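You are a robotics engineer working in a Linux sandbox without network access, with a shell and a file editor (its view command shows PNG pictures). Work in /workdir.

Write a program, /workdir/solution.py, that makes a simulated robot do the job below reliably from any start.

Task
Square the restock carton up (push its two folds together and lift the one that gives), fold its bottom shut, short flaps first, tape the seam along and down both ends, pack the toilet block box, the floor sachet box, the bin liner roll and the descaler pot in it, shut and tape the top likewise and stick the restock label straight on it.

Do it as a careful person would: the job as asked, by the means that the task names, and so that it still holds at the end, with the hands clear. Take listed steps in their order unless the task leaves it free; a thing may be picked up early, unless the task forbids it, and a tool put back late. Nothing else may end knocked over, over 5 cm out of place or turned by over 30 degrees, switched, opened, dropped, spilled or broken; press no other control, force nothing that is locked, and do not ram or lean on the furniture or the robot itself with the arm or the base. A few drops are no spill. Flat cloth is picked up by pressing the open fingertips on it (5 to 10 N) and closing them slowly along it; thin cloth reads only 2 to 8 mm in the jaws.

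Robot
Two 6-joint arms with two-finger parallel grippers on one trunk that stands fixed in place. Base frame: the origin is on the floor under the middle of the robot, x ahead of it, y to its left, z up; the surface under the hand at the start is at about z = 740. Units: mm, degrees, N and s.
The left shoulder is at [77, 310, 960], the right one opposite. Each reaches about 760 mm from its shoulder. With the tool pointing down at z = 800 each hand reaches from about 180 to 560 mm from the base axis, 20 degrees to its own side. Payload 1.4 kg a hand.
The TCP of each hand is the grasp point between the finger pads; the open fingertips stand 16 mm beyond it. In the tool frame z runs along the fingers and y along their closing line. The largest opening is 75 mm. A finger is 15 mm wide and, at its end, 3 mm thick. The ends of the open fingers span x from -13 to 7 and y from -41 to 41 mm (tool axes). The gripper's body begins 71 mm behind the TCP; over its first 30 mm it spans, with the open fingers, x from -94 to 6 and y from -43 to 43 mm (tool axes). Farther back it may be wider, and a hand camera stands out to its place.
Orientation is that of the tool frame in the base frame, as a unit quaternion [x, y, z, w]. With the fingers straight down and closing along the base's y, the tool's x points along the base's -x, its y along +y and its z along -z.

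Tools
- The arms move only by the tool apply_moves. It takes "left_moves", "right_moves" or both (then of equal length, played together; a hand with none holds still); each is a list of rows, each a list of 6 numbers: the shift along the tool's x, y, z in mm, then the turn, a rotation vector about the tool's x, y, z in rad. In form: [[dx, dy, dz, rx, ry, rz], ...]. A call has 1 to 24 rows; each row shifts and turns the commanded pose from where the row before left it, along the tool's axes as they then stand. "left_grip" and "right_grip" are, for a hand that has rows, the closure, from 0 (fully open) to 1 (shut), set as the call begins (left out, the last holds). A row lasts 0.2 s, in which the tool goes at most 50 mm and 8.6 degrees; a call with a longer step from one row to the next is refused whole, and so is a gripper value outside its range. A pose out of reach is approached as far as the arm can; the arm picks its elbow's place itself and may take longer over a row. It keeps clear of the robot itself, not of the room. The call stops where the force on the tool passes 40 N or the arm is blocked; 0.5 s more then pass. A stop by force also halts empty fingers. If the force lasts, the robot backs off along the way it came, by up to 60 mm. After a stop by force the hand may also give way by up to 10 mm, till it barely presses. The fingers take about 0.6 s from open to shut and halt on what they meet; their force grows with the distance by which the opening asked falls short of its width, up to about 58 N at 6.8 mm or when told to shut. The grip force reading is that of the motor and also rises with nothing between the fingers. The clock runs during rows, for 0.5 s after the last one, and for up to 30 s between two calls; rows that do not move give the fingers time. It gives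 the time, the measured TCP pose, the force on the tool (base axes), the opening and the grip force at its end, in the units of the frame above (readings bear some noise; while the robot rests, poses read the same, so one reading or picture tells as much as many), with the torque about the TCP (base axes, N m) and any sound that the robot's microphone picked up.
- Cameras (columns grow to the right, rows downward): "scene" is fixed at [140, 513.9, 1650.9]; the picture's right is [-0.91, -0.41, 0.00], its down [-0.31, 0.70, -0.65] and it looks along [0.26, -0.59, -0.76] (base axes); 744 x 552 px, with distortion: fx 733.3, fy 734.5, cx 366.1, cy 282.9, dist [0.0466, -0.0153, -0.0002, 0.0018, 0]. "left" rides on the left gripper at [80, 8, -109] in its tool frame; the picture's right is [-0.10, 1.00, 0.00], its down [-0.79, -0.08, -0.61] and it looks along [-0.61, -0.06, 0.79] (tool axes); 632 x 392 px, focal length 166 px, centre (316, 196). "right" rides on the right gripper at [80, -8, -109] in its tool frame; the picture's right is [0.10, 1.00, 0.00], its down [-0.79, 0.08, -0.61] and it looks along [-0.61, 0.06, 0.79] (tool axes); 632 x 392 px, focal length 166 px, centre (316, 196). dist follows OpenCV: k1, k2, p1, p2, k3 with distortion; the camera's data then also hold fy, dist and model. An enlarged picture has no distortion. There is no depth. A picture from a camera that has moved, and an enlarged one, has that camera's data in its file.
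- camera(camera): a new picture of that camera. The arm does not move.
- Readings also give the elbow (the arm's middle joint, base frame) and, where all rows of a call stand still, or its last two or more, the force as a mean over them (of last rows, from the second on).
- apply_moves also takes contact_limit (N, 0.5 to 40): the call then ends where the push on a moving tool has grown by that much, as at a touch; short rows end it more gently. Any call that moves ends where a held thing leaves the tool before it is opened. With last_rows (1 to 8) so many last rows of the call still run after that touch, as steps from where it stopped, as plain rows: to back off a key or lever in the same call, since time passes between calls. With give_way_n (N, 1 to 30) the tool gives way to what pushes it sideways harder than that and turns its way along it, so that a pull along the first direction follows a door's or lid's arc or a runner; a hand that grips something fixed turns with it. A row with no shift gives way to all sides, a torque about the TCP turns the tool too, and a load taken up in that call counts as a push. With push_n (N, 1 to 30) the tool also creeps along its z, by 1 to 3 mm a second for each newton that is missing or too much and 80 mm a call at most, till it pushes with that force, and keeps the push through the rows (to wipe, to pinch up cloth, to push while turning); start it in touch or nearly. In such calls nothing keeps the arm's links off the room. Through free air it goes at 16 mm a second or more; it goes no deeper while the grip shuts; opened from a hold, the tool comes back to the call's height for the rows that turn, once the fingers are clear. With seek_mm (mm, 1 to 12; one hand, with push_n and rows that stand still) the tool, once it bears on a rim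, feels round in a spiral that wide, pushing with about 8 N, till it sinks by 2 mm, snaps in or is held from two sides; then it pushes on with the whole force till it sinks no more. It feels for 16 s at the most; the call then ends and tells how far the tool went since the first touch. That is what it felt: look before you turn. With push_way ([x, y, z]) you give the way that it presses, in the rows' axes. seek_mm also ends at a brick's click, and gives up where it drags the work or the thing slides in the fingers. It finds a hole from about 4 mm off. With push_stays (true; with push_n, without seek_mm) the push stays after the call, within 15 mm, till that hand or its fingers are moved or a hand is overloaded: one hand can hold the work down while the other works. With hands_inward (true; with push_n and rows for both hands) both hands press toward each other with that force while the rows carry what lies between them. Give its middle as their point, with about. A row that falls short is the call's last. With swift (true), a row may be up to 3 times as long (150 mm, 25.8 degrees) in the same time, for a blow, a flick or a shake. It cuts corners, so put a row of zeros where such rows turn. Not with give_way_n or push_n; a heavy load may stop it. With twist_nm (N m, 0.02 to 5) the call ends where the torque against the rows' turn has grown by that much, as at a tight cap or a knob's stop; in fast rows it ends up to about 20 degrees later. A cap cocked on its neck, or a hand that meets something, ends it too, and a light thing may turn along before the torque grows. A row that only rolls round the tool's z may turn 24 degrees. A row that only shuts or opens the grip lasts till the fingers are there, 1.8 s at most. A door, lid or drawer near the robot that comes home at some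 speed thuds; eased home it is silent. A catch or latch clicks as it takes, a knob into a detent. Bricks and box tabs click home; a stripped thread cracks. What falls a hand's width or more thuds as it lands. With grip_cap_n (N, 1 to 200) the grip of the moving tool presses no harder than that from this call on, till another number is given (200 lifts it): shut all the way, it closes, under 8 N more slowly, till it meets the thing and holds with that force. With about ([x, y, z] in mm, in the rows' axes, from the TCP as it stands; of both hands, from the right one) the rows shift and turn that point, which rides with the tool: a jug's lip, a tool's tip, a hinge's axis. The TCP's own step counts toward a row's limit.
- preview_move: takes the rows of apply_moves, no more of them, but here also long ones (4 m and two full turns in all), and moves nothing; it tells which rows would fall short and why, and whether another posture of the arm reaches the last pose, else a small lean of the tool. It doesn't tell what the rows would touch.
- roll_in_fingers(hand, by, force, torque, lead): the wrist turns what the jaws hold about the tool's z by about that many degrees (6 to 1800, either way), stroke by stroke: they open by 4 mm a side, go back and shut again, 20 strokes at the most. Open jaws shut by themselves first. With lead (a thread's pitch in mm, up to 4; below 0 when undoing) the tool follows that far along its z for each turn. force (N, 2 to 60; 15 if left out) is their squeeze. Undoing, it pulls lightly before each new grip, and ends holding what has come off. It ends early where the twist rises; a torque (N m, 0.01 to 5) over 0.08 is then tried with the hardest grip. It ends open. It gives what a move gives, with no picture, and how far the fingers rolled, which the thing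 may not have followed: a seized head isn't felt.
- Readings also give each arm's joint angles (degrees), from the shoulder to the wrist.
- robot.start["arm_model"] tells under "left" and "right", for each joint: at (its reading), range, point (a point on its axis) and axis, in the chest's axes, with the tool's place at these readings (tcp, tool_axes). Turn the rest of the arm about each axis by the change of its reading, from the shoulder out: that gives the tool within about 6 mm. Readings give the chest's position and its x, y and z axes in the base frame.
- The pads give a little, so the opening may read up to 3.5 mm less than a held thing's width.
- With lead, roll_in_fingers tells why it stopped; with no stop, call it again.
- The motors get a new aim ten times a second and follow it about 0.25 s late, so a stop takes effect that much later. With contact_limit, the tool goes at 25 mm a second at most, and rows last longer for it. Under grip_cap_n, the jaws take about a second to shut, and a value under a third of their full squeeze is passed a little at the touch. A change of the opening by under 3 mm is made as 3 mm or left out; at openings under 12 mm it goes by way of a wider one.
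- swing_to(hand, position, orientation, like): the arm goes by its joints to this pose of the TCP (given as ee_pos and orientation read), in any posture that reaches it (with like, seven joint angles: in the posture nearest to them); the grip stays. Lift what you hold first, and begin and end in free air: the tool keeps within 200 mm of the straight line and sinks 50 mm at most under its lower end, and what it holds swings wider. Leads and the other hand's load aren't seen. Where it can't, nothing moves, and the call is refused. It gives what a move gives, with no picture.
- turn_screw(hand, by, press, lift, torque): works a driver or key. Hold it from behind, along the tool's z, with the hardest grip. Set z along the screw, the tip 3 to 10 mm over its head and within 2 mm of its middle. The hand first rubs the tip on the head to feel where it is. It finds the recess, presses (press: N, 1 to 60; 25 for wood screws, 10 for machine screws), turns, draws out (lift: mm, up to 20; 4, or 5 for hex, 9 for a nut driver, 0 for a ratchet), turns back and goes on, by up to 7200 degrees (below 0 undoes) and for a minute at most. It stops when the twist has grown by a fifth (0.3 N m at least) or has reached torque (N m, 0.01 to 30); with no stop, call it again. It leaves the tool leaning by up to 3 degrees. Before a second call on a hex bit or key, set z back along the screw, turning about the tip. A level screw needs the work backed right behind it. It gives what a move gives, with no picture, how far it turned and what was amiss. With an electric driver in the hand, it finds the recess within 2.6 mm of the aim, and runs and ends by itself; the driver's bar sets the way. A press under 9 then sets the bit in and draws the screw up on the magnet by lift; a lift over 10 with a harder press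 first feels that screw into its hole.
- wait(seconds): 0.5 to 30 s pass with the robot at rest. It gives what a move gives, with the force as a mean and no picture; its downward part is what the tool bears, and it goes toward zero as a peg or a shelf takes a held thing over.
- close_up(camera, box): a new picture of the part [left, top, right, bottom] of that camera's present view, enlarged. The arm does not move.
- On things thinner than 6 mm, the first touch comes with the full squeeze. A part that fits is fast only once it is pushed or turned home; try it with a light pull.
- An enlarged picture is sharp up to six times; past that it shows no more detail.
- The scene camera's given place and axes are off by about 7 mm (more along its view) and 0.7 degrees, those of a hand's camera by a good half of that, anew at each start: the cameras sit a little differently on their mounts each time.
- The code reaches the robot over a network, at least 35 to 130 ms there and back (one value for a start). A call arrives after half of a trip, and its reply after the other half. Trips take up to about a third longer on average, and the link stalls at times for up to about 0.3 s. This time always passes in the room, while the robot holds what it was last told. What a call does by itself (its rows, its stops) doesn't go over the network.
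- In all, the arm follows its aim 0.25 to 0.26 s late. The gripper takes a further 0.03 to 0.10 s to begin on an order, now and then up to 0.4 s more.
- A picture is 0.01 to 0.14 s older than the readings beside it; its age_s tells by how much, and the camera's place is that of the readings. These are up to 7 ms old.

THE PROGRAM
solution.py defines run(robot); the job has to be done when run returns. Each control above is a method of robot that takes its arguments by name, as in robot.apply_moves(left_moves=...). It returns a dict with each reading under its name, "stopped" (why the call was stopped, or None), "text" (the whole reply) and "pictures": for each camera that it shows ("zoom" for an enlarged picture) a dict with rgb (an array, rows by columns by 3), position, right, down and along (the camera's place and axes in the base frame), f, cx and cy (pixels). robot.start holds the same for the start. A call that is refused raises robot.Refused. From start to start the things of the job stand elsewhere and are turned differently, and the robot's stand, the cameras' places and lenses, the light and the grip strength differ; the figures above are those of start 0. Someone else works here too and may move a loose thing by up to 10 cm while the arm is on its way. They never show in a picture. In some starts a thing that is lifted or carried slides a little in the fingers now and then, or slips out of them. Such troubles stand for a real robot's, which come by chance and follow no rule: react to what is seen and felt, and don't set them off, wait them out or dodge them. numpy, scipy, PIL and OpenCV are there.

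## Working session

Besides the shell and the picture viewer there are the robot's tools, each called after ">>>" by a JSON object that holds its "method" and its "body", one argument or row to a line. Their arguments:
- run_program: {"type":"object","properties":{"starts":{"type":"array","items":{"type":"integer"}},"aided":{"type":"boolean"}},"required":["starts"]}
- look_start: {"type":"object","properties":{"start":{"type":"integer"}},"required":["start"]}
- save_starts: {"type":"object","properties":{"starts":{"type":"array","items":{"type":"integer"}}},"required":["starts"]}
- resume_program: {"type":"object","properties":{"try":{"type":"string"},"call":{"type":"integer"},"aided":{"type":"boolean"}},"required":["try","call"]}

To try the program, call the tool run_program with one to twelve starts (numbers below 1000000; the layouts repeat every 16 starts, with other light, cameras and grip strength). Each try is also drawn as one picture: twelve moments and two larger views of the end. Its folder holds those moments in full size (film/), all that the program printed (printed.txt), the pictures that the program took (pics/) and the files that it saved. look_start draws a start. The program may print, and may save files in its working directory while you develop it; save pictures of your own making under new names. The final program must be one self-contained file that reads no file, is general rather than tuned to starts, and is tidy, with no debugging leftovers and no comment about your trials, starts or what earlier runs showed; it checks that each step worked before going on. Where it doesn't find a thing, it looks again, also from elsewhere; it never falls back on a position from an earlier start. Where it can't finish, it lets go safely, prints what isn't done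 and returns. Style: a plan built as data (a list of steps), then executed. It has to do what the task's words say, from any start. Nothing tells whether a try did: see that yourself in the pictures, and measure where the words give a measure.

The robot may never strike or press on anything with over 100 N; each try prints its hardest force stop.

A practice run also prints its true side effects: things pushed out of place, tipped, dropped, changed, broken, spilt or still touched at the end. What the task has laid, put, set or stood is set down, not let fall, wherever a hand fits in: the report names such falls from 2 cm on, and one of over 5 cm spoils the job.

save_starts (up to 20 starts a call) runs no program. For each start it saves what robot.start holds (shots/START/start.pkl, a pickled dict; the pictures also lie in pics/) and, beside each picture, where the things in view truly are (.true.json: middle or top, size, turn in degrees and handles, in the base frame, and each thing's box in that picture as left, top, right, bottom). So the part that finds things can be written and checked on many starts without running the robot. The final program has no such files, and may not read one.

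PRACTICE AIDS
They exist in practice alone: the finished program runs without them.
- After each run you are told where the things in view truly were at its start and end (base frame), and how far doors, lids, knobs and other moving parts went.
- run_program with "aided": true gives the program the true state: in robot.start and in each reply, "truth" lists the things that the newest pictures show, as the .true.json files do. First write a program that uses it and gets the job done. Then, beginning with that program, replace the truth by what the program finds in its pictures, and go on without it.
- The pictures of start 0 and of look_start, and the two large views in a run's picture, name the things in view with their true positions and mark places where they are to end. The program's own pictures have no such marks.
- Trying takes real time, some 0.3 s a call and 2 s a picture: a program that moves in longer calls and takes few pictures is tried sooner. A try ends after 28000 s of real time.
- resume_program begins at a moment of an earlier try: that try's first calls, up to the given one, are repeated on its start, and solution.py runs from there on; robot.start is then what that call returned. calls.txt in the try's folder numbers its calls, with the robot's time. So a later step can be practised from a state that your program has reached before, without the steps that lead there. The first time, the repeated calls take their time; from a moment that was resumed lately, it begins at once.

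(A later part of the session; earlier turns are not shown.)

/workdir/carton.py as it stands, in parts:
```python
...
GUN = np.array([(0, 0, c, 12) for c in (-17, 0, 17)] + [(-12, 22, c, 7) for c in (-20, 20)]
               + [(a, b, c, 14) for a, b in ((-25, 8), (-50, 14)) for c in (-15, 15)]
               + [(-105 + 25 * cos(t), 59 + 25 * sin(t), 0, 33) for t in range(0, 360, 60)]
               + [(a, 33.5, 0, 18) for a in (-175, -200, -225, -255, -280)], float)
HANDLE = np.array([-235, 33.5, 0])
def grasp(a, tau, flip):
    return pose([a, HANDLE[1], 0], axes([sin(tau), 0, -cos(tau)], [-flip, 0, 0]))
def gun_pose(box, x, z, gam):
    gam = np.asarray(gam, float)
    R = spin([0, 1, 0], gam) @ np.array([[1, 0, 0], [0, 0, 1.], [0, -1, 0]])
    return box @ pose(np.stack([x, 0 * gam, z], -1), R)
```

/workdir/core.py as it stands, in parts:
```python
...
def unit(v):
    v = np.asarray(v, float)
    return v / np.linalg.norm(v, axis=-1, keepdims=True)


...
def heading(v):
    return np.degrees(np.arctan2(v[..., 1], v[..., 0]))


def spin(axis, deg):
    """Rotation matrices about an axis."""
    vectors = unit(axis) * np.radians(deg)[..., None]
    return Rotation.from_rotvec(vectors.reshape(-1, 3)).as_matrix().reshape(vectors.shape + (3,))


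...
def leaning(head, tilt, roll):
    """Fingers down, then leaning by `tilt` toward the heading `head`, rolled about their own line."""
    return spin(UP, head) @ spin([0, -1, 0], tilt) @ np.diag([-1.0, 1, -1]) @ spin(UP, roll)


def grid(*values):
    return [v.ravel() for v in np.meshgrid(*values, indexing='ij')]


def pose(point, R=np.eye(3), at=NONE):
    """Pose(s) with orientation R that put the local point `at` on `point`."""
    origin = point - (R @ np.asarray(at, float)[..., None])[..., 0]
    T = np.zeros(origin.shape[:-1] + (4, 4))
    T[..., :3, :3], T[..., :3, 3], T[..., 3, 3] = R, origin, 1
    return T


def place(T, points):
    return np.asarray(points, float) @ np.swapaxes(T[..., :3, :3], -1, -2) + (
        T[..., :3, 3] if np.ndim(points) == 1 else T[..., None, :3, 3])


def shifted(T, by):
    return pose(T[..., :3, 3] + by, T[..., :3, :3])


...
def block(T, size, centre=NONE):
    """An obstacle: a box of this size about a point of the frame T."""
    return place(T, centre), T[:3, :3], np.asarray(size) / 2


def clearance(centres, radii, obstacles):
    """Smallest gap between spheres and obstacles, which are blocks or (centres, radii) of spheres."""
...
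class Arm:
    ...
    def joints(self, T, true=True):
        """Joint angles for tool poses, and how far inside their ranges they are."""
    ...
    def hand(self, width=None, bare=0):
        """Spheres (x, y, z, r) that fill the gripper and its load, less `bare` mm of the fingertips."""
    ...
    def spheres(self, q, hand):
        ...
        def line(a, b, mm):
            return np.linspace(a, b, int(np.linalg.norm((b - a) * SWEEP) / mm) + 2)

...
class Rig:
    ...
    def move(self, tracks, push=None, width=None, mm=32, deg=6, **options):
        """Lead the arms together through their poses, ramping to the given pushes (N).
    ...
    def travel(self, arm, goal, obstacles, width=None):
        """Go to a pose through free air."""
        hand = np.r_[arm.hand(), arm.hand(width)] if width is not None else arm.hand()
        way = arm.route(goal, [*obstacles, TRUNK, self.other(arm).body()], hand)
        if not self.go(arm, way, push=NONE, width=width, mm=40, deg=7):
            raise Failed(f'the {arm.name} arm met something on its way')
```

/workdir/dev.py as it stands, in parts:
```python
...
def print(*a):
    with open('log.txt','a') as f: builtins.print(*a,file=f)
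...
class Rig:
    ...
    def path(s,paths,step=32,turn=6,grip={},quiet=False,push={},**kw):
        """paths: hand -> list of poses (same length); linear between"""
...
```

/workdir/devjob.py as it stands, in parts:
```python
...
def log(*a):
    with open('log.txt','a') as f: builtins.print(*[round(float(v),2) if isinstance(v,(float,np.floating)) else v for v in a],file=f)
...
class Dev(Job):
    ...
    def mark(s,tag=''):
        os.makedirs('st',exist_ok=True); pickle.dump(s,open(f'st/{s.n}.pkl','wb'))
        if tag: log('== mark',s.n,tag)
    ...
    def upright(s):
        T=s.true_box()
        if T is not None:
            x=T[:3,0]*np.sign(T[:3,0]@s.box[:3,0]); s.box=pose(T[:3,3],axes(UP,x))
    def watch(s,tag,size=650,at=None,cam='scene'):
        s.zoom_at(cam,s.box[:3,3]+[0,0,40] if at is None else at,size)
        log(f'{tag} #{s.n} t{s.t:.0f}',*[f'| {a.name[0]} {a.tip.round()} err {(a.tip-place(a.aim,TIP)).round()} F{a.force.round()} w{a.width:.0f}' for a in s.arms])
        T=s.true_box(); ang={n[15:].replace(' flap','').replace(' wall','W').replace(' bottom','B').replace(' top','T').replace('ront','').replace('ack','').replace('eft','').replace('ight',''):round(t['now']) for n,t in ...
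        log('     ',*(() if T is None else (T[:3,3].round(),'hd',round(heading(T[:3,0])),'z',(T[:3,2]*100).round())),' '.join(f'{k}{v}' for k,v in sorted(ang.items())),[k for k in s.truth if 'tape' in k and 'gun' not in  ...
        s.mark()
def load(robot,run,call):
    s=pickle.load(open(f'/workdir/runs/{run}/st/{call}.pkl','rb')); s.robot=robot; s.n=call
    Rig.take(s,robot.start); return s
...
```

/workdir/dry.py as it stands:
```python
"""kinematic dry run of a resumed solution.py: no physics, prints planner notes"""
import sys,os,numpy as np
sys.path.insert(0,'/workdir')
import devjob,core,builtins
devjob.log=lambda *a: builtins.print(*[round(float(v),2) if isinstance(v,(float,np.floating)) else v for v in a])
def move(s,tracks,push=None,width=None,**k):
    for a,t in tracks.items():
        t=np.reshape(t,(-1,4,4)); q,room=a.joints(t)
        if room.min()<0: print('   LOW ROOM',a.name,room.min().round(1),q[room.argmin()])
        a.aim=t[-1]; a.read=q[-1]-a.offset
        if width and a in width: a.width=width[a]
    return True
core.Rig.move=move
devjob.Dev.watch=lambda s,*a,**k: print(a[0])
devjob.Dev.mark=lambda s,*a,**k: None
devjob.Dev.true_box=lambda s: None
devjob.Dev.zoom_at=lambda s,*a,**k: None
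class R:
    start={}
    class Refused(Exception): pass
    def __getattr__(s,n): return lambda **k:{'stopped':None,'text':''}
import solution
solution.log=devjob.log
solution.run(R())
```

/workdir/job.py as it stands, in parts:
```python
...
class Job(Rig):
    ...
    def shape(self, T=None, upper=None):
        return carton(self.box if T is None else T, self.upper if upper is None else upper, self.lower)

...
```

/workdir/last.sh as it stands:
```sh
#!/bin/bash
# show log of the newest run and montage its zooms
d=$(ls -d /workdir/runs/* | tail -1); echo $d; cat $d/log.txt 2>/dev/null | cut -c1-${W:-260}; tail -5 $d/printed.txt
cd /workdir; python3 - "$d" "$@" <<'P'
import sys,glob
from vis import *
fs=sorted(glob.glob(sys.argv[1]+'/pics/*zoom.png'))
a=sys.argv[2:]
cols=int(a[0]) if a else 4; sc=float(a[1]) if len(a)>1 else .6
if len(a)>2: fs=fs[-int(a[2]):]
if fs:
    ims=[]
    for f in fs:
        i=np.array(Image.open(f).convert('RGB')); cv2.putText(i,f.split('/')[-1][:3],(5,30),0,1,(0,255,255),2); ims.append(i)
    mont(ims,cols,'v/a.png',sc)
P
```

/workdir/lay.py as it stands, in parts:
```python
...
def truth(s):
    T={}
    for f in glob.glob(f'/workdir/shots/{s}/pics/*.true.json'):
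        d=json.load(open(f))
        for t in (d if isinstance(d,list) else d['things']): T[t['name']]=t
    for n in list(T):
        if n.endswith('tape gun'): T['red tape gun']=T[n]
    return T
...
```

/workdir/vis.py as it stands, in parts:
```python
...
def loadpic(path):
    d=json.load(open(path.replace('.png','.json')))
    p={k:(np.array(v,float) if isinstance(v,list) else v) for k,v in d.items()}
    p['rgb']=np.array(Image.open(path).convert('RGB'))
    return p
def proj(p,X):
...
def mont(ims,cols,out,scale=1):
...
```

View /workdir/v/a.png

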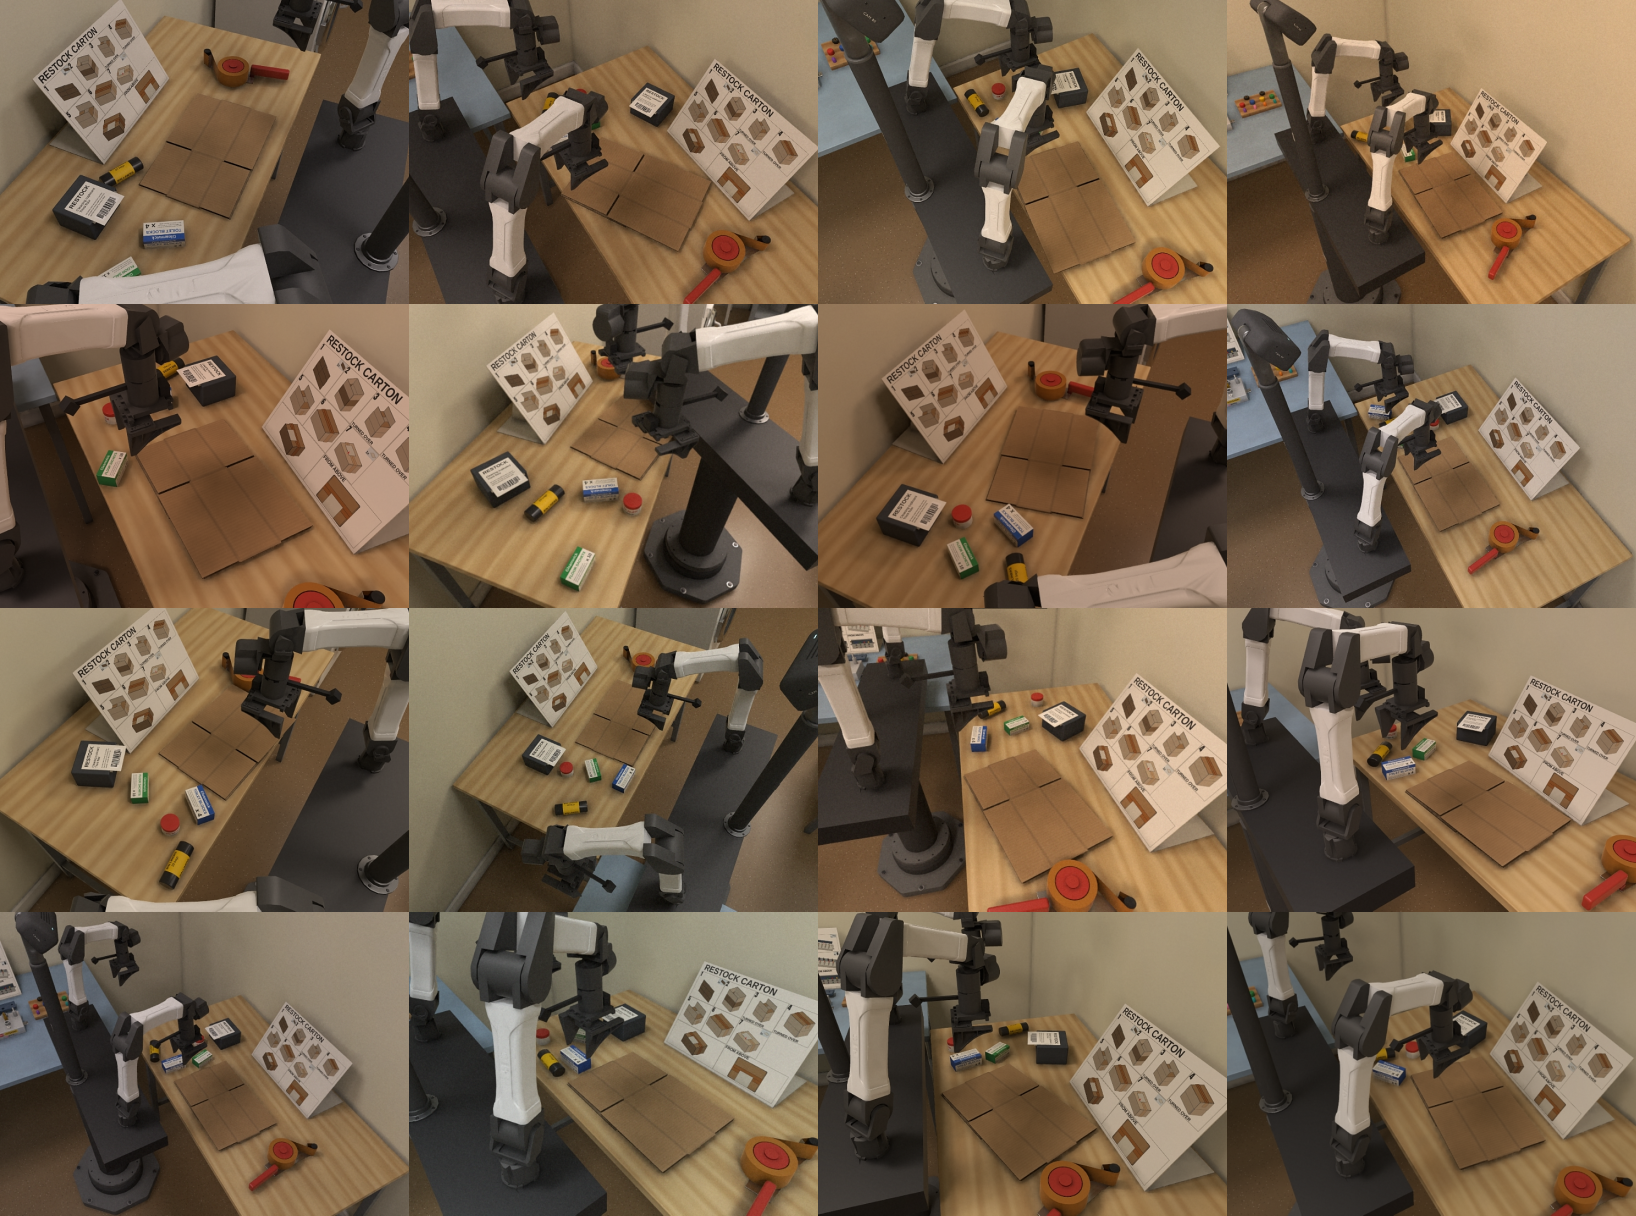

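```bash
cd /workdir; cat vis.py; cat > d5.py <<'E'
from vis import *
ims=[]
for s in range(16):
    p=loadpic(f'shots/{s}/pics/000_scene.png'); r=loadpic(f'shots/{s}/pics/000_right.png')
    xs,ys=np.arange(750,50,-2.),np.arange(-300,-900,-2.)
    X=np.stack([*np.meshgrid(xs,ys,indexing='ij'),np.full((len(xs),len(ys)),790.)],-1)
    uv=proj(p,X).astype(np.float32); uv[~np.isfinite(uv)]=-9
    im=cv2.remap(p['rgb'],uv[...,0],uv[...,1],cv2.INTER_LINEAR)
    for x in range(100,750,100): cv2.line(im,(0,(750-x)//2),(300,(750-x)//2),(0,255,255),1); cv2.putText(im,str(x),(0,(750-x)//2-2),0,.4,(0,255,255),1)
    for y in range(-400,-900,-100): cv2.line(im,((-300-y)//2,0),((-300-y)//2,350),(0,255,255),1); cv2.putText(im,str(y),((-300-y)//2-15,10),0,.4,(0,255,255),1)
    cv2.putText(im,str(s),(260,340),0,.7,(255,255,255),2)
    ims.append(im)
mont(ims,6,'v/a.png',.85)
E
python3 d5.py
```

```text
import numpy as np, cv2, json, pickle
from PIL import Image
def loadpic(path):
    d=json.load(open(path.replace('.png','.json')))
    p={k:(np.array(v,float) if isinstance(v,list) else v) for k,v in d.items()}
    p['rgb']=np.array(Image.open(path).convert('RGB'))
    return p
def proj(p,X):
    X=np.asarray(X,float)-p['position']
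    z=X@p['along']; z=np.where(z>1,z,np.nan)
    x=X@p['right']/z; y=X@p['down']/z
    if p.get('dist') is not None:
        k1,k2,p1,p2,k3=p['dist'][:5]; r2=x*x+y*y
        r2=np.where(r2<1.5,r2,np.nan)
        g=1+k1*r2+k2*r2*r2+k3*r2**3
        x,y=x*g+2*p1*x*y+p2*(r2+2*x*x), y*g+p1*(r2+2*y*y)+2*p2*x*y
    return np.stack([p['f']*x+p['cx'],p.get('fy',p['f'])*y+p['cy']],-1)
def ortho(p,x0,x1,y0,y1,z,res):
    xs=np.arange(x1,x0,-res); ys=np.arange(y1,y0,-res)
    X=np.stack(np.broadcast_arrays(xs[:,None],ys[None,:],z),-1)
    uv=np.nan_to_num(proj(p,X),nan=-10).astype(np.float32)
    return cv2.remap(p['rgb'],uv[...,0],uv[...,1],cv2.INTER_LINEAR)
def mont(ims,cols,out,scale=1):
    ims=[np.array(Image.open(i).convert('RGB')) if isinstance(i,str) else i for i in ims]
    if scale!=1: ims=[cv2.resize(i,None,fx=scale,fy=scale,interpolation=cv2.INTER_AREA) for i in ims]
    h=max(i.shape[0] for i in ims); w=max(i.shape[1] for i in ims)
    rows=-(-len(ims)//cols)
    W=np.zeros((rows*h,cols*w,3),np.uint8)
    for k,i in enumerate(ims): W[k//cols*h:k//cols*h+i.shape[0],k%cols*w:k%cols*w+i.shape[1]]=i
    Image.fromarray(W).save(out)
```

View /workdir/v/a.png

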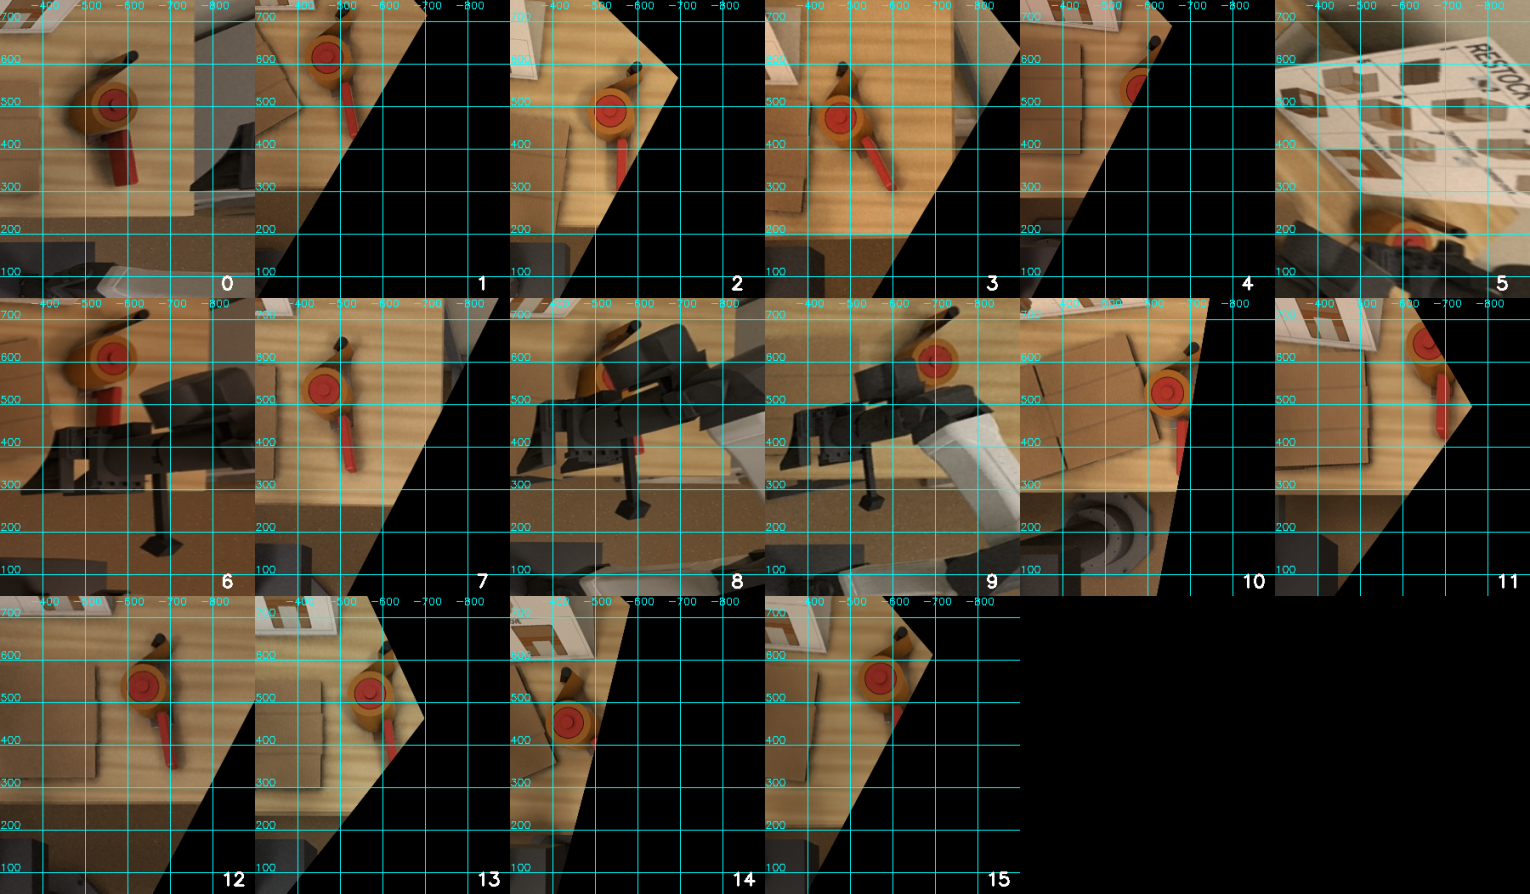

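```bash
cd /workdir; cat > d6.py <<'E'
from devjob import *
R=Arm('right'); L=Arm('left'); R.width=22
top=53
X=np.array([-160,-134,-134,-122,-60,0,60,122,134,134,134.]); Z=top+np.array([-60,-60,-5,12,12,12,12,12,0,-78,-78.]); G=np.array([85,85,85,92,115,135,142,145,148,148,122.])
def held(g): return np.c_[place(np.linalg.inv(g),GUN[:,:3]),GUN[:,3]]
if __name__=='__main__':
  for flip in(-1,1):
    print('flip',flip)
    for cx,cy in((380,-150),(430,-100),(430,-160),(430,-230),(480,-100),(480,-160),(480,-230),(520,-160)):
        row=[]
        for hd in range(80,200,15):
            best=(-9,None)
            for tau in(-15,0,15,30,45):
              for a in (-190,-230):
                g=grasp(a,tau,flip); sc=[]
                for z in(876,793):
                    box=pose([cx,cy,z],spin(UP,hd)); tr=gun_pose(box,X,Z,G)@g
                    q,room=R.joints(tr); gap=clearance(*R.spheres(q,R.hand(22)),[FLOOR,TRUNK,block(box,(244,174,106))]).min()
                    sc.append(min(room.min(),gap,70-np.abs(np.diff(q,axis=0)).max()))
                if min(sc)>best[0]: best=(min(sc),tau,a)
            row.append(f'{hd}:{best[0]:.0f}/{best[1]}' if best[1] is not None else f'{hd}:-')
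        print(cx,cy,*row)
E
python3 d6.py
```

```text
flip -1
380 -150 80:4/0 95:9/15 110:11/15 125:- 140:- 155:- 170:- 185:-
430 -100 80:-2/0 95:17/0 110:18/15 125:11/15 140:- 155:- 170:- 185:-
430 -160 80:8/0 95:19/0 110:19/15 125:11/15 140:- 155:- 170:- 185:-
430 -230 80:12/0 95:22/0 110:21/15 125:11/15 140:- 155:- 170:- 185:-
480 -100 80:- 95:20/0 110:25/15 125:21/30 140:7/15 155:- 170:- 185:-
480 -160 80:13/0 95:28/0 110:27/15 125:20/30 140:5/15 155:- 170:- 185:-
480 -230 80:21/0 95:25/0 110:31/15 125:12/15 140:- 155:- 170:- 185:-
520 -160 80:1/0 95:31/0 110:32/15 125:23/15 140:-2/15 155:- 170:- 185:-
flip 1
380 -150 80:- 95:- 110:- 125:- 140:- 155:- 170:- 185:-
430 -100 80:- 95:- 110:- 125:- 140:- 155:- 170:- 185:-
430 -160 80:- 95:- 110:- 125:- 140:- 155:- 170:- 185:-
430 -230 80:- 95:- 110:- 125:- 140:- 155:- 170:- 185:-
480 -100 80:- 95:- 110:- 125:- 140:- 155:- 170:- 185:-
480 -160 80:- 95:- 110:- 125:- 140:- 155:- 170:- 185:-
480 -230 80:- 95:- 110:- 125:- 140:- 155:- 170:- 185:-
520 -160 80:- 95:- 110:- 125:- 140:- 155:- 170:- 185:-
```

```bash
cd /workdir; cat >> job.py <<'E'

    def take_gun(self, gun, a=-195, tau=12):
        right = self.right
        self.grip = grasp(a, tau, -1)
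        turn = np.arange(0, 40, 3)
        tracks = gun @ pose([a, HANDLE[1], 0], spin(UP, turn), [a, HANDLE[1], 0]) @ self.grip
        tracks = np.stack([tracks @ pose(-60 * UP), tracks], 1)
        track = self.best(right, tracks, [self.shape()] * 2, right.hand(60, 30), 'take the tape gun', -turn / 20)
        body = place(gun, GUN[:, :3]), GUN[:, 3]
        self.travel(right, track[0], self.room() + self.shape() + [body], 70)
        self.go(right, track[1], mm=15)
        self.go(right, track[1], width=0)
        inside = np.linalg.inv(self.grip)
        right.held = np.c_[place(inside, GUN[:, :3]), GUN[:, 3]]
        right.weight, right.point = (4.2, place(inside, [-130, 45, 0])), place(inside, NONE)
        self.go(right, shifted(track[1], 60 * UP), mm=15)
E
cat >> devjob.py <<'E'
def true_gun(j):
    t=j.truth.get('red tape gun')
    return t and (t['centre'],t['yaw'],t['tilt'],t['handles'],t['size'])
E
cat > solution.py <<'E'
import sys; sys.path.insert(0,'/workdir')
from devjob import *
@guard
def run(robot):
    j=load(robot,'037_start0',131); j.upright(); R=j.right; u=j.box[:3,0]
    j.take_gun(pose([360,-604,769],spin(UP,10),HANDLE))
    j.watch('lifted',at=R.tip); log(true_gun(j), place(R.now@np.linalg.inv(j.grip),HANDLE), heading((R.now@np.linalg.inv(j.grip))[:3,0]))
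    P=lambda x,z,g: gun_pose(j.box,np.array(x,float),53+np.array(z,float),g)@j.grip
    def W(tag):
        j.watch(tag,500,place(R.now,R.point)+40*UP); G=np.linalg.inv(j.box)@R.now@np.linalg.inv(j.grip)
        log('      roller',G[:3,3]-[0,0,53],'gam',np.degrees(np.arctan2(-G[2,0],G[0,0])), [t for n,t in j.truth.items() if 'tape' in n and 'gun' not in n])
    j.travel(R,P(-165,-60,85),j.room()+j.shape())
    W('ready')
    j.go(R,P(-134,-60,85),mm=8); j.go(R,R.aim,push=3*u); W('on wall')
    j.go(R,P(-134,-30,85),push=3*u+2*UP,mm=6); W('up')
    j.go(R,P(-134,-3,85),push=3*u+2*UP,mm=6); W('up')
    j.go(R,[P(-130.5,8.5,88),P(-122,12,92)],push=np.array([3*u-1*UP,2*u-3*UP]),mm=5); W('corner')
    j.go(R,P(-90,12,95),push=3*u-4*UP,mm=6); W('top')
    j.go(R,P(-50,12,95),push=3*u-4*UP,mm=6); W('top')
E
python3 dry.py 2>&1 | cut -c1-200 | head -20
```

```text
   take the tape gun right 14 score 1.51 z [ 0.2  0.1 -1. ] x [0.8 0.6 0.2]
lifted
None [ 367.4 -621.1  829. ] 37.0
ready
      roller [-165.   -0.  -60.] gam 85.0 []
on wall
      roller [-134.   -0.  -60.] gam 85.0 []
up
      roller [-134.    0.  -30.] gam 85.0 []
up
      roller [-134.   -0.   -3.] gam 85.0 []
corner
      roller [-122.    0.   12.] gam 92.0 []
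top
      roller [-90.   0.  12.] gam 95.0 []
top
      roller [-50.   0.  12.] gam 95.0 []
```

```bash
cd /workdir; sed -i "s|'take the tape gun', -turn / 20)|'take the tape gun', -turn / 14)|; s|turn = np.arange(0, 40, 3)|turn = np.arange(12, 40, 3)|" job.py
```

```text
(no output)
```

>>> {"method": "resume_program", "body": {
  "try": "037_start0",
  "call": 131,
  "aided": true
}}

```text
start 0: the program ran to its end; ended at 269 s after 22 calls; force stops 0; side effects: restock carton front bottom is still touched; tape gun is still touched; picture: runs/038_start0/film.png
truly, at the start (base frame, mm): restock carton middle [420.0, -135.0, 742.0], turned -90.0 degrees; toilet block box middle [415.0, 100.0, 760.0], turned 28.0 degrees; restock carton inside top [375.0, -135.0, 828.0], turned -90.0 degrees; floor sachet box middle [458.0, 237.0, 758.0], turned 58.0 degrees; bin liner roll middle [613.0, -26.0, 758.0], turned -118.0 degrees; descaler pot middle [323.0, 236.0, 760.0], turned -176.0 degrees; restock label middle [595.0, 115.0, 815.0], turned -90.0 degrees; restock carton back bottom flap middle [326.0, -305.0, 752.0], turned to 0.0 degrees (shut 90.0, open 0.0); red tape gun middle [449.0, -571.0, 769.0], turned 10.0 degrees; restock carton back wall middle [420.0, -305.0, 752.0], turned to 178.0 degrees (shut 90.0, open 0.0); restock carton back top flap middle [514.0, -305.0, 752.0], turned to 0.0 degrees (shut 90.0, open 0.0); restock carton front bottom flap middle [326.0, -135.0, 742.0], turned to 0.0 degrees (shut 90.0, open 0.0)
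truly, at the end (base frame, mm): restock carton middle [334.0, -157.0, 876.0], turned -79.0 degrees; toilet block box middle [415.0, 100.0, 760.0], turned 28.0 degrees; floor sachet box middle [458.0, 237.0, 758.0], turned 58.0 degrees; bin liner roll middle [615.0, -26.0, 758.0], turned -116.0 degrees; descaler pot middle [323.0, 236.0, 760.0], turned -176.0 degrees; restock label middle [595.0, 115.0, 815.0], turned -90.0 degrees; restock carton left bottom flap middle [404.0, -64.0, 923.0], turned to 90.0 degrees (shut 90.0, open 0.0); restock carton left wall middle [397.0, -21.0, 876.0], turned to 89.7 degrees (shut 90.0, open 0.0); red tape gun middle [425.0, -210.0, 1083.0], turned -35.0 degrees; restock carton back bottom flap middle [462.0, -133.0, 928.0], turned to 89.4 degrees (shut 90.0, open 0.0); restock carton front bottom flap middle [376.0, -149.0, 927.0], turned to 90.3 degrees (shut 90.0, open 0.0); restock carton back wall middle [505.0, -125.0, 876.0], turned to 90.3 degrees (shut 90.0, open 0.0); restock carton left top flap middle [397.0, -22.0, 786.0], turned to 0.4 degrees (shut 90.0, open 0.0); restock carton right bottom flap middle [434.0, -218.0, 923.0], turned to 90.0 degrees (shut 90.0, open 0.0); restock carton back top flap middle [504.0, -125.0, 783.0], turned to 0.2 degrees (shut 90.0, open 0.0); restock carton front top flap middle [336.0, -156.0, 783.0], turned to 2.5 degrees (shut 90.0, open 0.0)
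truly, parts that move: restock carton back bottom flap turns from 90 (shut) to 0 (open) degrees: 0 at the start, -1.4 to 89.4 on the way, 89.4 at the end; restock carton back wall turns from 90 (shut) to 0 (open) degrees: 178 at the start, 89.8 to 178 on the way, 90.3 at the end; restock carton back top flap turns from 90 (shut) to 0 (open) degrees: 0 at the start, 0 to 1.8 on the way, 0.2 at the end; restock carton front bottom flap turns from 90 (shut) to 0 (open) degrees: 0 at the start, -1.4 to 90.3 on the way, 90.3 at the end; restock carton left bottom flap turns from 90 (shut) to 0 (open) degrees: 64.8 at the start, 64.8 to 97.3 on the way, 90 at the end; restock carton right bottom flap turns from 90 (shut) to 0 (open) degrees: 78.9 at the start, 78.9 to 97.8 on the way, 90 at the end; restock carton left wall turns from 90 (shut) to 0 (open) degrees: 88.3 at the start, 88.3 to 90.2 on the way, 89.7 at the end; restock carton right wall turns from 90 (shut) to 0 (open) degrees: 88.3 at the start, 88.3 to 90.2 on the way, 89.7 at the end
```

```bash
cd /workdir; ./last.sh 4 .55 8
```

```text
/workdir/runs/038_start0
   take the tape gun right 10 score 0.66 z [ 0.2  0.1 -1. ] x [0.9 0.4 0.2]
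lifted #137 t247 | l [411. -56. 934.] err [5. 2. 3.] F[ 1.  1. 16.] w44 | r [ 401. -594.  815.] err [-0.  2. -1.] F[ 1. -2. -7.] w22
      [ 420. -141.  876.] hd 101 z [   1.    0. -100.] bB88 bT1 bW90 fB90 lB90 lT0 lW90 rB90 
([437.0, -555.0, 826.0], 24.0, 1, [[359.0, -609.0, 827.0]], [307.0, 125.0, 58.0]) [ 362.8 -611.9  827.8] 24.57
ready #140 t257 | l [411. -56. 934.] err [5. 2. 3.] F[ 1.  0. 15.] w44 | r [ 471. -349. 1061.] err [-2.  0.  2.] F[ 4. -2. -1.] w22
      [ 420. -141.  876.] hd 101 z [   1.    0. -100.] bB89 bT0 bW90 fB90 lB90 lT0 lW90 rB90 
      roller [-163.5    2.2  -57.4] gam 84.78 []
on wall #143 t259 | l [411. -56. 934.] err [5. 2. 3.] F[ 1.  1. 16.] w44 | r [ 466. -320. 1063.] err [-1. -1.  4.] F[ 7. -7. -2.] w22
      [ 419. -140.  876.] hd 101 z [  -0.    0. -100.] bB89 bW90 fB90 lB90 lT0 lW90 rB90 rW90 
      roller [-133.8   -0.1  -56.1] gam 84.84 []
up #145 t261 | l [411. -56. 934.] err [5. 2. 3.] F[ 1.  2. 16.] w44 | r [ 466. -319. 1099.] err [-1.  1. 10.] F[-1. -3. -7.] w22
      [ 420. -141.  876.] hd 101 z [   1.    0. -100.] bB89 bT0 bW90 fB90 lB90 lT0 lW90 rB90 
      roller [-133.1   -5.1  -19.9] gam 84.97 []
  >> 146 262.4 ['heard: rip']
up #147 t262 | l [411. -56. 934.] err [5. 2. 3.] F[ 1.  1. 15.] w44 | r [ 463. -307. 1130.] err [-4. 12. 14.] F[-0. -2. -7.] w22
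      [ 420. -141.  876.] hd 101 z [   1.    0. -100.] bB89 bT0 bW90 fB90 lB90 lT0 lW90 rB90 
      roller [-109.5   -2.2   13.9] gam 81.34 []
corner #149 t265 | l [410. -56. 933.] err [5. 2. 3.] F[ 2.  1. 16.] w44 | r [ 456. -272. 1134.] err [-4. 13. -2.] F[ 2. -1. -1.] w22
      [ 420. -141.  876.] hd 101 z [   1.    0. -100.] bB89 bT0 bW90 fB90 lB90 lT0 lW90 rB90 
      roller [-97.8   6.2  12.3] gam 88.55 []
top #151 t267 | l [410. -56. 933.] err [5. 2. 3.] F[ 2.  1. 16.] w44 | r [ 447. -228. 1134.] err [-5. 15. -2.] F[ 0. -2. -2.] w22
      [ 420. -141.  876.] hd 101 z [   1.    0. -100.] bB89 bT0 bW90 fB90 lB90 lT0 lW90 rB90 
      roller [-61.8   6.9  11.4] gam 91.0 []
  >> 152 269.1 ['heard: snap']
top #153 t269 | l [410. -56. 933.] err [5. 2. 3.] F[ 1.  0. 16.] w44 | r [ 438. -189. 1134.] err [-7. 14. -2.] F[-2. -2. -2.] w22
      [ 420. -141.  876.] hd 101 z [   1.    0. -100.] bB89 bT0 bW90 fB90 lB90 lT0 lW90 rB90 
      roller [-19.8   8.7  11.7] gam 90.49 []
```

View /workdir/v/a.png

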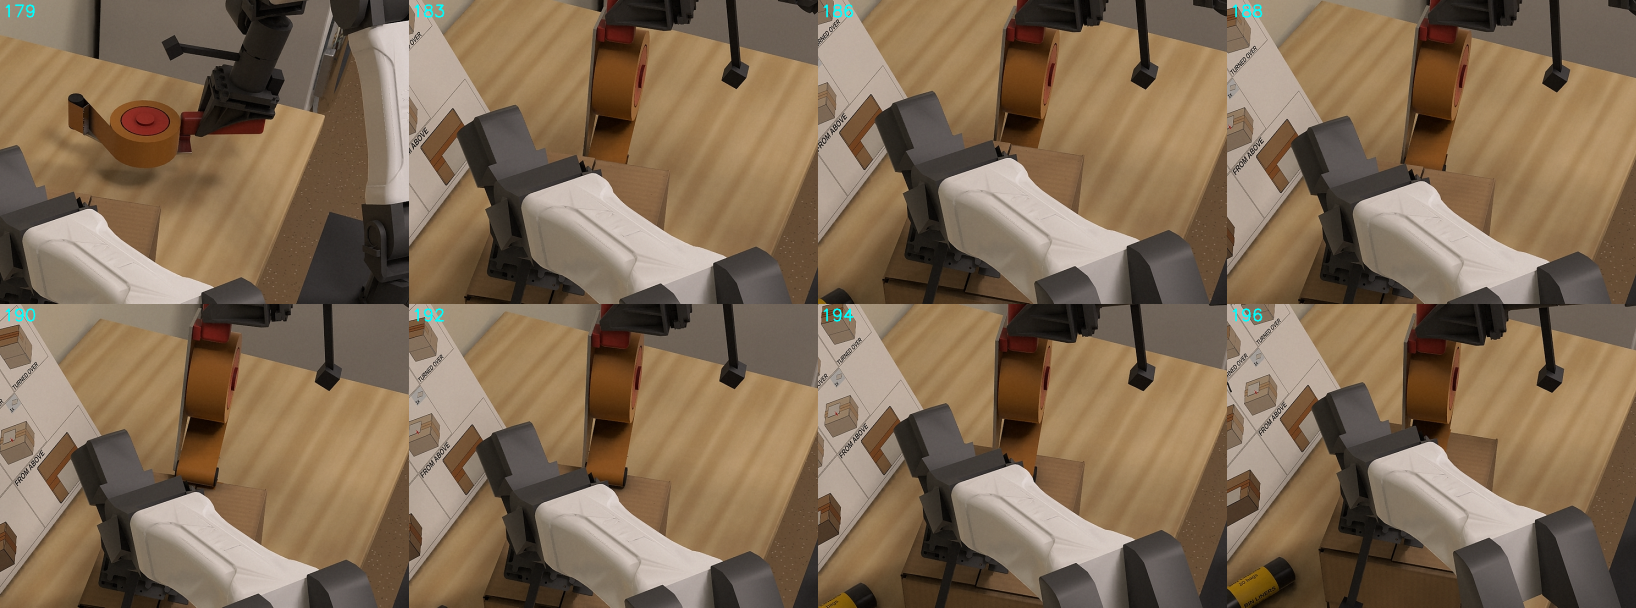

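```bash
cd /workdir; cat > solution.py <<'E'
import sys; sys.path.insert(0,'/workdir')
from devjob import *
@guard
def run(robot):
    j=load(robot,'038_start0',153); R=j.right; L=j.left; u=j.box[:3,0]
    j.watch('a',300,place(R.now,R.point),cam='left')
    j.go(R,shifted(R.now,30*UP),push=NONE,mm=10)
    j.watch('b',400,place(R.now,R.point))
    j.go(R,shifted(R.aim,-200*u+30*UP),mm=20)
    j.watch('c',400)
    j.go(L,shifted(L.now,80*UP+80*u),push=NONE,mm=10)
    j.go(L,shifted(L.now,120*u-60*j.box[:3,1]*-1),mm=30)
    j.watch('d',400)
    j.travel(R,pose([380,-480,1080],leaning(50,40,0)),j.room()+j.shape())
    j.watch('e',500,cam='right')
    log(j.truth)
E
```

```text
(no output)
```

>>> {"method": "resume_program", "body": {
  "try": "038_start0",
  "call": 153,
  "aided": true
}}

```text
start 0: the program ran to its end; ended at 278 s after 8 calls; force stops 0; side effects: tape gun is still touched; picture: runs/039_start0/film.png
truly, at the start (base frame, mm): restock carton middle [420.0, -135.0, 742.0], turned -90.0 degrees; toilet block box middle [415.0, 100.0, 760.0], turned 28.0 degrees; restock carton inside top [375.0, -135.0, 828.0], turned -90.0 degrees; floor sachet box middle [458.0, 237.0, 758.0], turned 58.0 degrees; bin liner roll middle [613.0, -26.0, 758.0], turned -118.0 degrees; descaler pot middle [323.0, 236.0, 760.0], turned -176.0 degrees; restock label middle [595.0, 115.0, 815.0], turned -90.0 degrees; restock carton back bottom flap middle [326.0, -305.0, 752.0], turned to 0.0 degrees (shut 90.0, open 0.0); red tape gun middle [449.0, -571.0, 769.0], turned 10.0 degrees; restock carton back wall middle [420.0, -305.0, 752.0], turned to 178.0 degrees (shut 90.0, open 0.0); restock carton back top flap middle [514.0,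 -305.0, 752.0], turned to 0.0 degrees (shut 90.0, open 0.0); restock carton front bottom flap middle [326.0, -135.0, 742.0], turned to 0.0 degrees (shut 90.0, open 0.0)
truly, at the end (base frame, mm): restock carton middle [323.0, -124.0, 876.0], turned -80.0 degrees; toilet block box middle [415.0, 100.0, 760.0], turned 28.0 degrees; restock carton inside top [409.0, -109.0, 921.0], turned -80.0 degrees; floor sachet box middle [458.0, 237.0, 758.0], turned 58.0 degrees; bin liner roll middle [615.0, -26.0, 758.0], turned -116.0 degrees; descaler pot middle [323.0, 236.0, 760.0], turned -176.0 degrees; restock label middle [595.0, 115.0, 815.0], turned -90.0 degrees; red tape gun middle [460.0, -408.0, 1139.0], turned 125.0 degrees; restock carton left wall middle [388.0, 11.0, 876.0], turned to 89.9 degrees (shut 90.0, open 0.0); restock carton left bottom flap middle [395.0, -32.0, 925.0], turned to 87.5 degrees (shut 90.0, open 0.0); restock carton front bottom flap middle [357.0, -118.0, 953.0], turned to 52.7 degrees (shut 90.0, open 0.0); restock carton left top flap middle [388.0, 11.0, 787.0], turned to 0.4 degrees (shut 90.0, open 0.0); restock carton back bottom flap middle [461.0, -100.0, 953.0], turned to 52.4 degrees (shut 90.0, open 0.0); restock carton back wall middle [494.0, -94.0, 876.0], turned to 90.1 degrees (shut 90.0, open 0.0); restock carton right bottom flap middle [422.0, -187.0, 925.0], turned to 87.5 degrees (shut 90.0, open 0.0); restock carton front top flap middle [324.0, -124.0, 783.0], turned to 1.4 degrees (shut 90.0, open 0.0)
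truly, parts that move: restock carton back bottom flap turns from 90 (shut) to 0 (open) degrees: 0 at the start, 0 to 89.4 on the way, 52.4 at the end; restock carton back wall turns from 90 (shut) to 0 (open) degrees: 178 at the start, 90.1 to 178 on the way, 90.1 at the end; restock carton back top flap turns from 90 (shut) to 0 (open) degrees: 0 at the start, -0.3 to 0.7 on the way, -0.3 at the end; restock carton front bottom flap turns from 90 (shut) to 0 (open) degrees: 0 at the start, 0 to 90.3 on the way, 52.7 at the end; restock carton left bottom flap turns from 90 (shut) to 0 (open) degrees: 90 at the start, 87.5 to 90 on the way, 87.5 at the end; restock carton right bottom flap turns from 90 (shut) to 0 (open) degrees: 90 at the start, 87.5 to 90 on the way, 87.5 at the end; restock carton left wall turns from 90 (shut) to 0 (open) degrees: 89.6 at the start, 89.6 to 89.9 on the way, 89.9 at the end; restock carton right wall turns from 90 (shut) to 0 (open) degrees: 89.6 at the start, 89.6 to 89.7 on the way, 89.7 at the end
```

```bash
cd /workdir; ./last.sh 3 .7 5; grep -n "heard" -r runs/038_start0/*.txt | head
```

```text
/workdir/runs/039_start0
a #154 t269 | l [410. -56. 933.] err [5. 2. 3.] F[ 1.  0. 15.] w44 | r [ 438. -189. 1134.] err [-7. 15. -3.] F[-2. -2. -2.] w22
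      [ 420. -141.  876.] hd 101 z [   1.    0. -100.] bB89 bT0 bW90 fB90 lB90 lT0 lW90 rB90 
b #156 t271 | l [410. -56. 933.] err [4. 2. 3.] F[ 1.  1. 15.] w44 | r [ 437. -188. 1162.] err [-0.  1. -2.] F[ -4.  -0. -11.] w22
      [ 419. -141.  876.] hd 101 z [   0.    0. -100.] bB89 bT0 bW90 fB90 lB90 lT0 lW90 rB90 
c #158 t273 | l [410. -56. 933.] err [4. 2. 3.] F[ 2. -0. 15.] w44 | r [ 474. -388. 1190.] err [-1. -3. -4.] F[-2.  1. -7.] w22
      [ 419. -141.  876.] hd 101 z [   0.    0. -100.] bB89 bT0 bW90 fB90 lB90 lT0 lW90 rB90 
  >> 159 276.4 ['heard: rip']
d #161 t278 | l [ 314.  129. 1015.] err [0. 0. 2.] F[ 2. -2.  3.] w44 | r [ 474. -388. 1190.] err [-0. -3. -4.] F[-3.  3. -7.] w22
      [ 408. -109.  876.] hd 100 z [  -1.    0. -100.] bB52 bW90 fB53 fT1 lB88 lT0 lW90 rB88 
 391, in travel
    if not self.go(arm, way, push=NONE, width=width, mm=40, deg=7):
           ~~~~~~~^^^^^^^^^^^^^^^^^^^^^^^^^^^^^^^^^^^^^^^^^^^^^^^^
  File "/workdir/core.py", line 384, in go
    return self.move({arm: track}, None if push is None else {arm: np.asarray(push, float)},
           ~~~~~~~~~^^^^^^^^^^^^^^^^^^^^^^^^^^^^^^^^^^^^^^^^^^^^^^^^^^^^^^^^^^^^^^^^^^^^^^^^
                     None if width is None else {arm: width}, **options)
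                     ^^^^^^^^^^^^^^^^^^^^^^^^^^^^^^^^^^^^^^^^^^^^^^^^^^^
  File "/workdir/core.py", line 347, in move
    plans = {arm: self.commands(arm, tracks[arm], pushes[arm], counts) for arm in tracks}
                  ~~~~~~~~~~~~~^^^^^^^^^^^^^^^^^^^^^^^^^^^^^^^^^^^^^^^
  File "/workdir/core.py", line 374, in commands
    raise Failed(f'a pose is out of reach of the {arm.name} arm')
core.Failed: a pose is out of reach of the right arm

runs/038_start0/log.txt:14:  >> 146 262.4 ['heard: rip']
runs/038_start0/log.txt:24:  >> 152 269.1 ['heard: snap']
```

View /workdir/v/a.png

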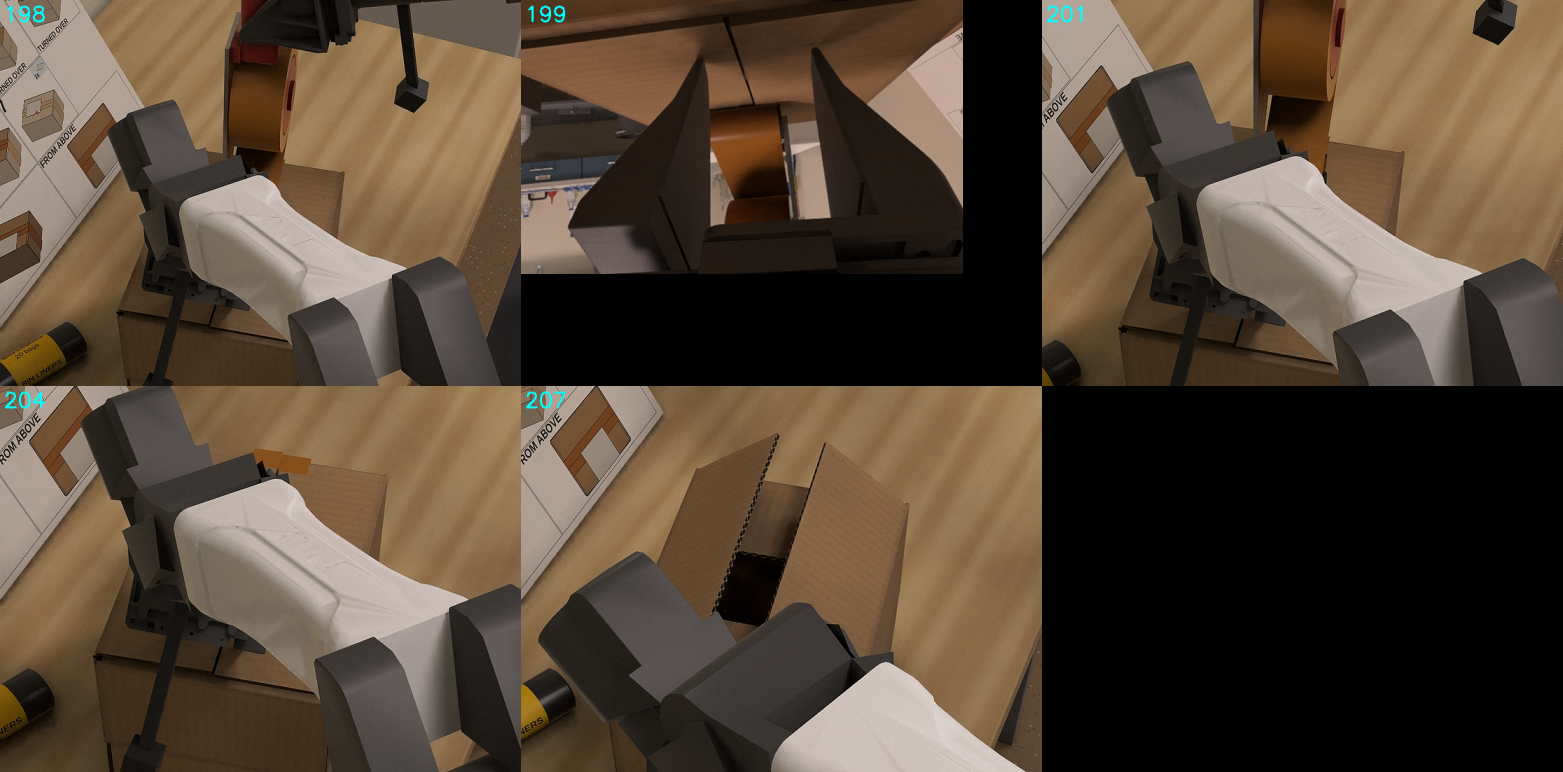

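```bash
cd /workdir; cat >> devjob.py <<'E'
class Tape:
    def __init__(s,j): s.j=j; s.u=j.box[:3,0]
    def P(s,x,z,g,y=0): return shifted(gun_pose(s.j.box,np.array(x,float),53+np.array(z,float),g),y*s.j.box[:3,1])@s.j.grip
    def L(s,tag):
        j=s.j; R=j.right; G=np.linalg.inv(j.box)@R.now@np.linalg.inv(j.grip); A=np.linalg.inv(j.box)@R.aim@np.linalg.inv(j.grip)
        log(tag,f'#{j.n} roller',G[:3,3]-[0,0,53],'err',G[:3,3]-A[:3,3],'gam',round(np.degrees(np.arctan2(-G[2,0],G[0,0]))),'tilt',(G[:3,2][[0,2]]*57.3),'F',R.force@j.box[:3,:3],'w',R.width,'L',place(np.linalg.inv(j.box),j.left.tip)); j.mark()
    def go(s,x,z,g,fu,fz,hold=15,y=0,**k):
        j=s.j; j.move({j.right:s.P(x,z,g,y),j.left:j.left.aim},{j.right:fu*s.u+fz*UP,j.left:-hold*UP-.8*fu*s.u},**{'mm':6,**k}); s.L(f'{x},{z}')
    def inspect(s,away=True):
        j=s.j; R=j.right; u=s.u
        if away:
            j.move({R:R.now,j.left:j.left.aim},{R:NONE,j.left:-15*UP}); s.L('slack')
            j.go(R,shifted(R.now,40*UP),mm=10); s.L('lift')
            j.go(R,s.P(-260,80,90),mm=20); s.L('back')
        h,t,r=grid(np.arange(60,141,20),np.arange(50,100,10),np.arange(-90,91,30)); Rs=leaning(h,t,r)
        look=Rs@[-.605,.06,.794]; c=place(j.box,[-120,0,30])
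        T=pose(c-260*look,Rs,[80,-8,-109])
        T=j.best(R,T[:,None],[j.shape()+[j.left.body()]],R.hand(),'look',-4*np.abs(look@unit(u-.5*UP)-1))[0]
        j.travel(R,T,j.room()+j.shape()); j.watch('wall',400,c,cam='right')
E
cat > solution.py <<'E'
import sys; sys.path.insert(0,'/workdir')
from devjob import *
@guard
def run(robot):
    j=load(robot,'038_start0',140); t=Tape(j)
    t.go(-134,-62,85,0,0); t.go(-134,-62,85,7,0)
    for z in (-50,-35,-20,-6): t.go(-134,z,85,7,0)
    t.go(-133,4,86,4,-1); t.go(-129,10,88,2,-4); t.go(-120,12,92,0,-8,12)
    for x in (-105,-90,-70,-50,-30,-10): t.go(x,12,98,0,-8,12)
    j.watch('end',400)
    t.inspect(); j.watch('top',400)
E
```

```text
(no output)
```

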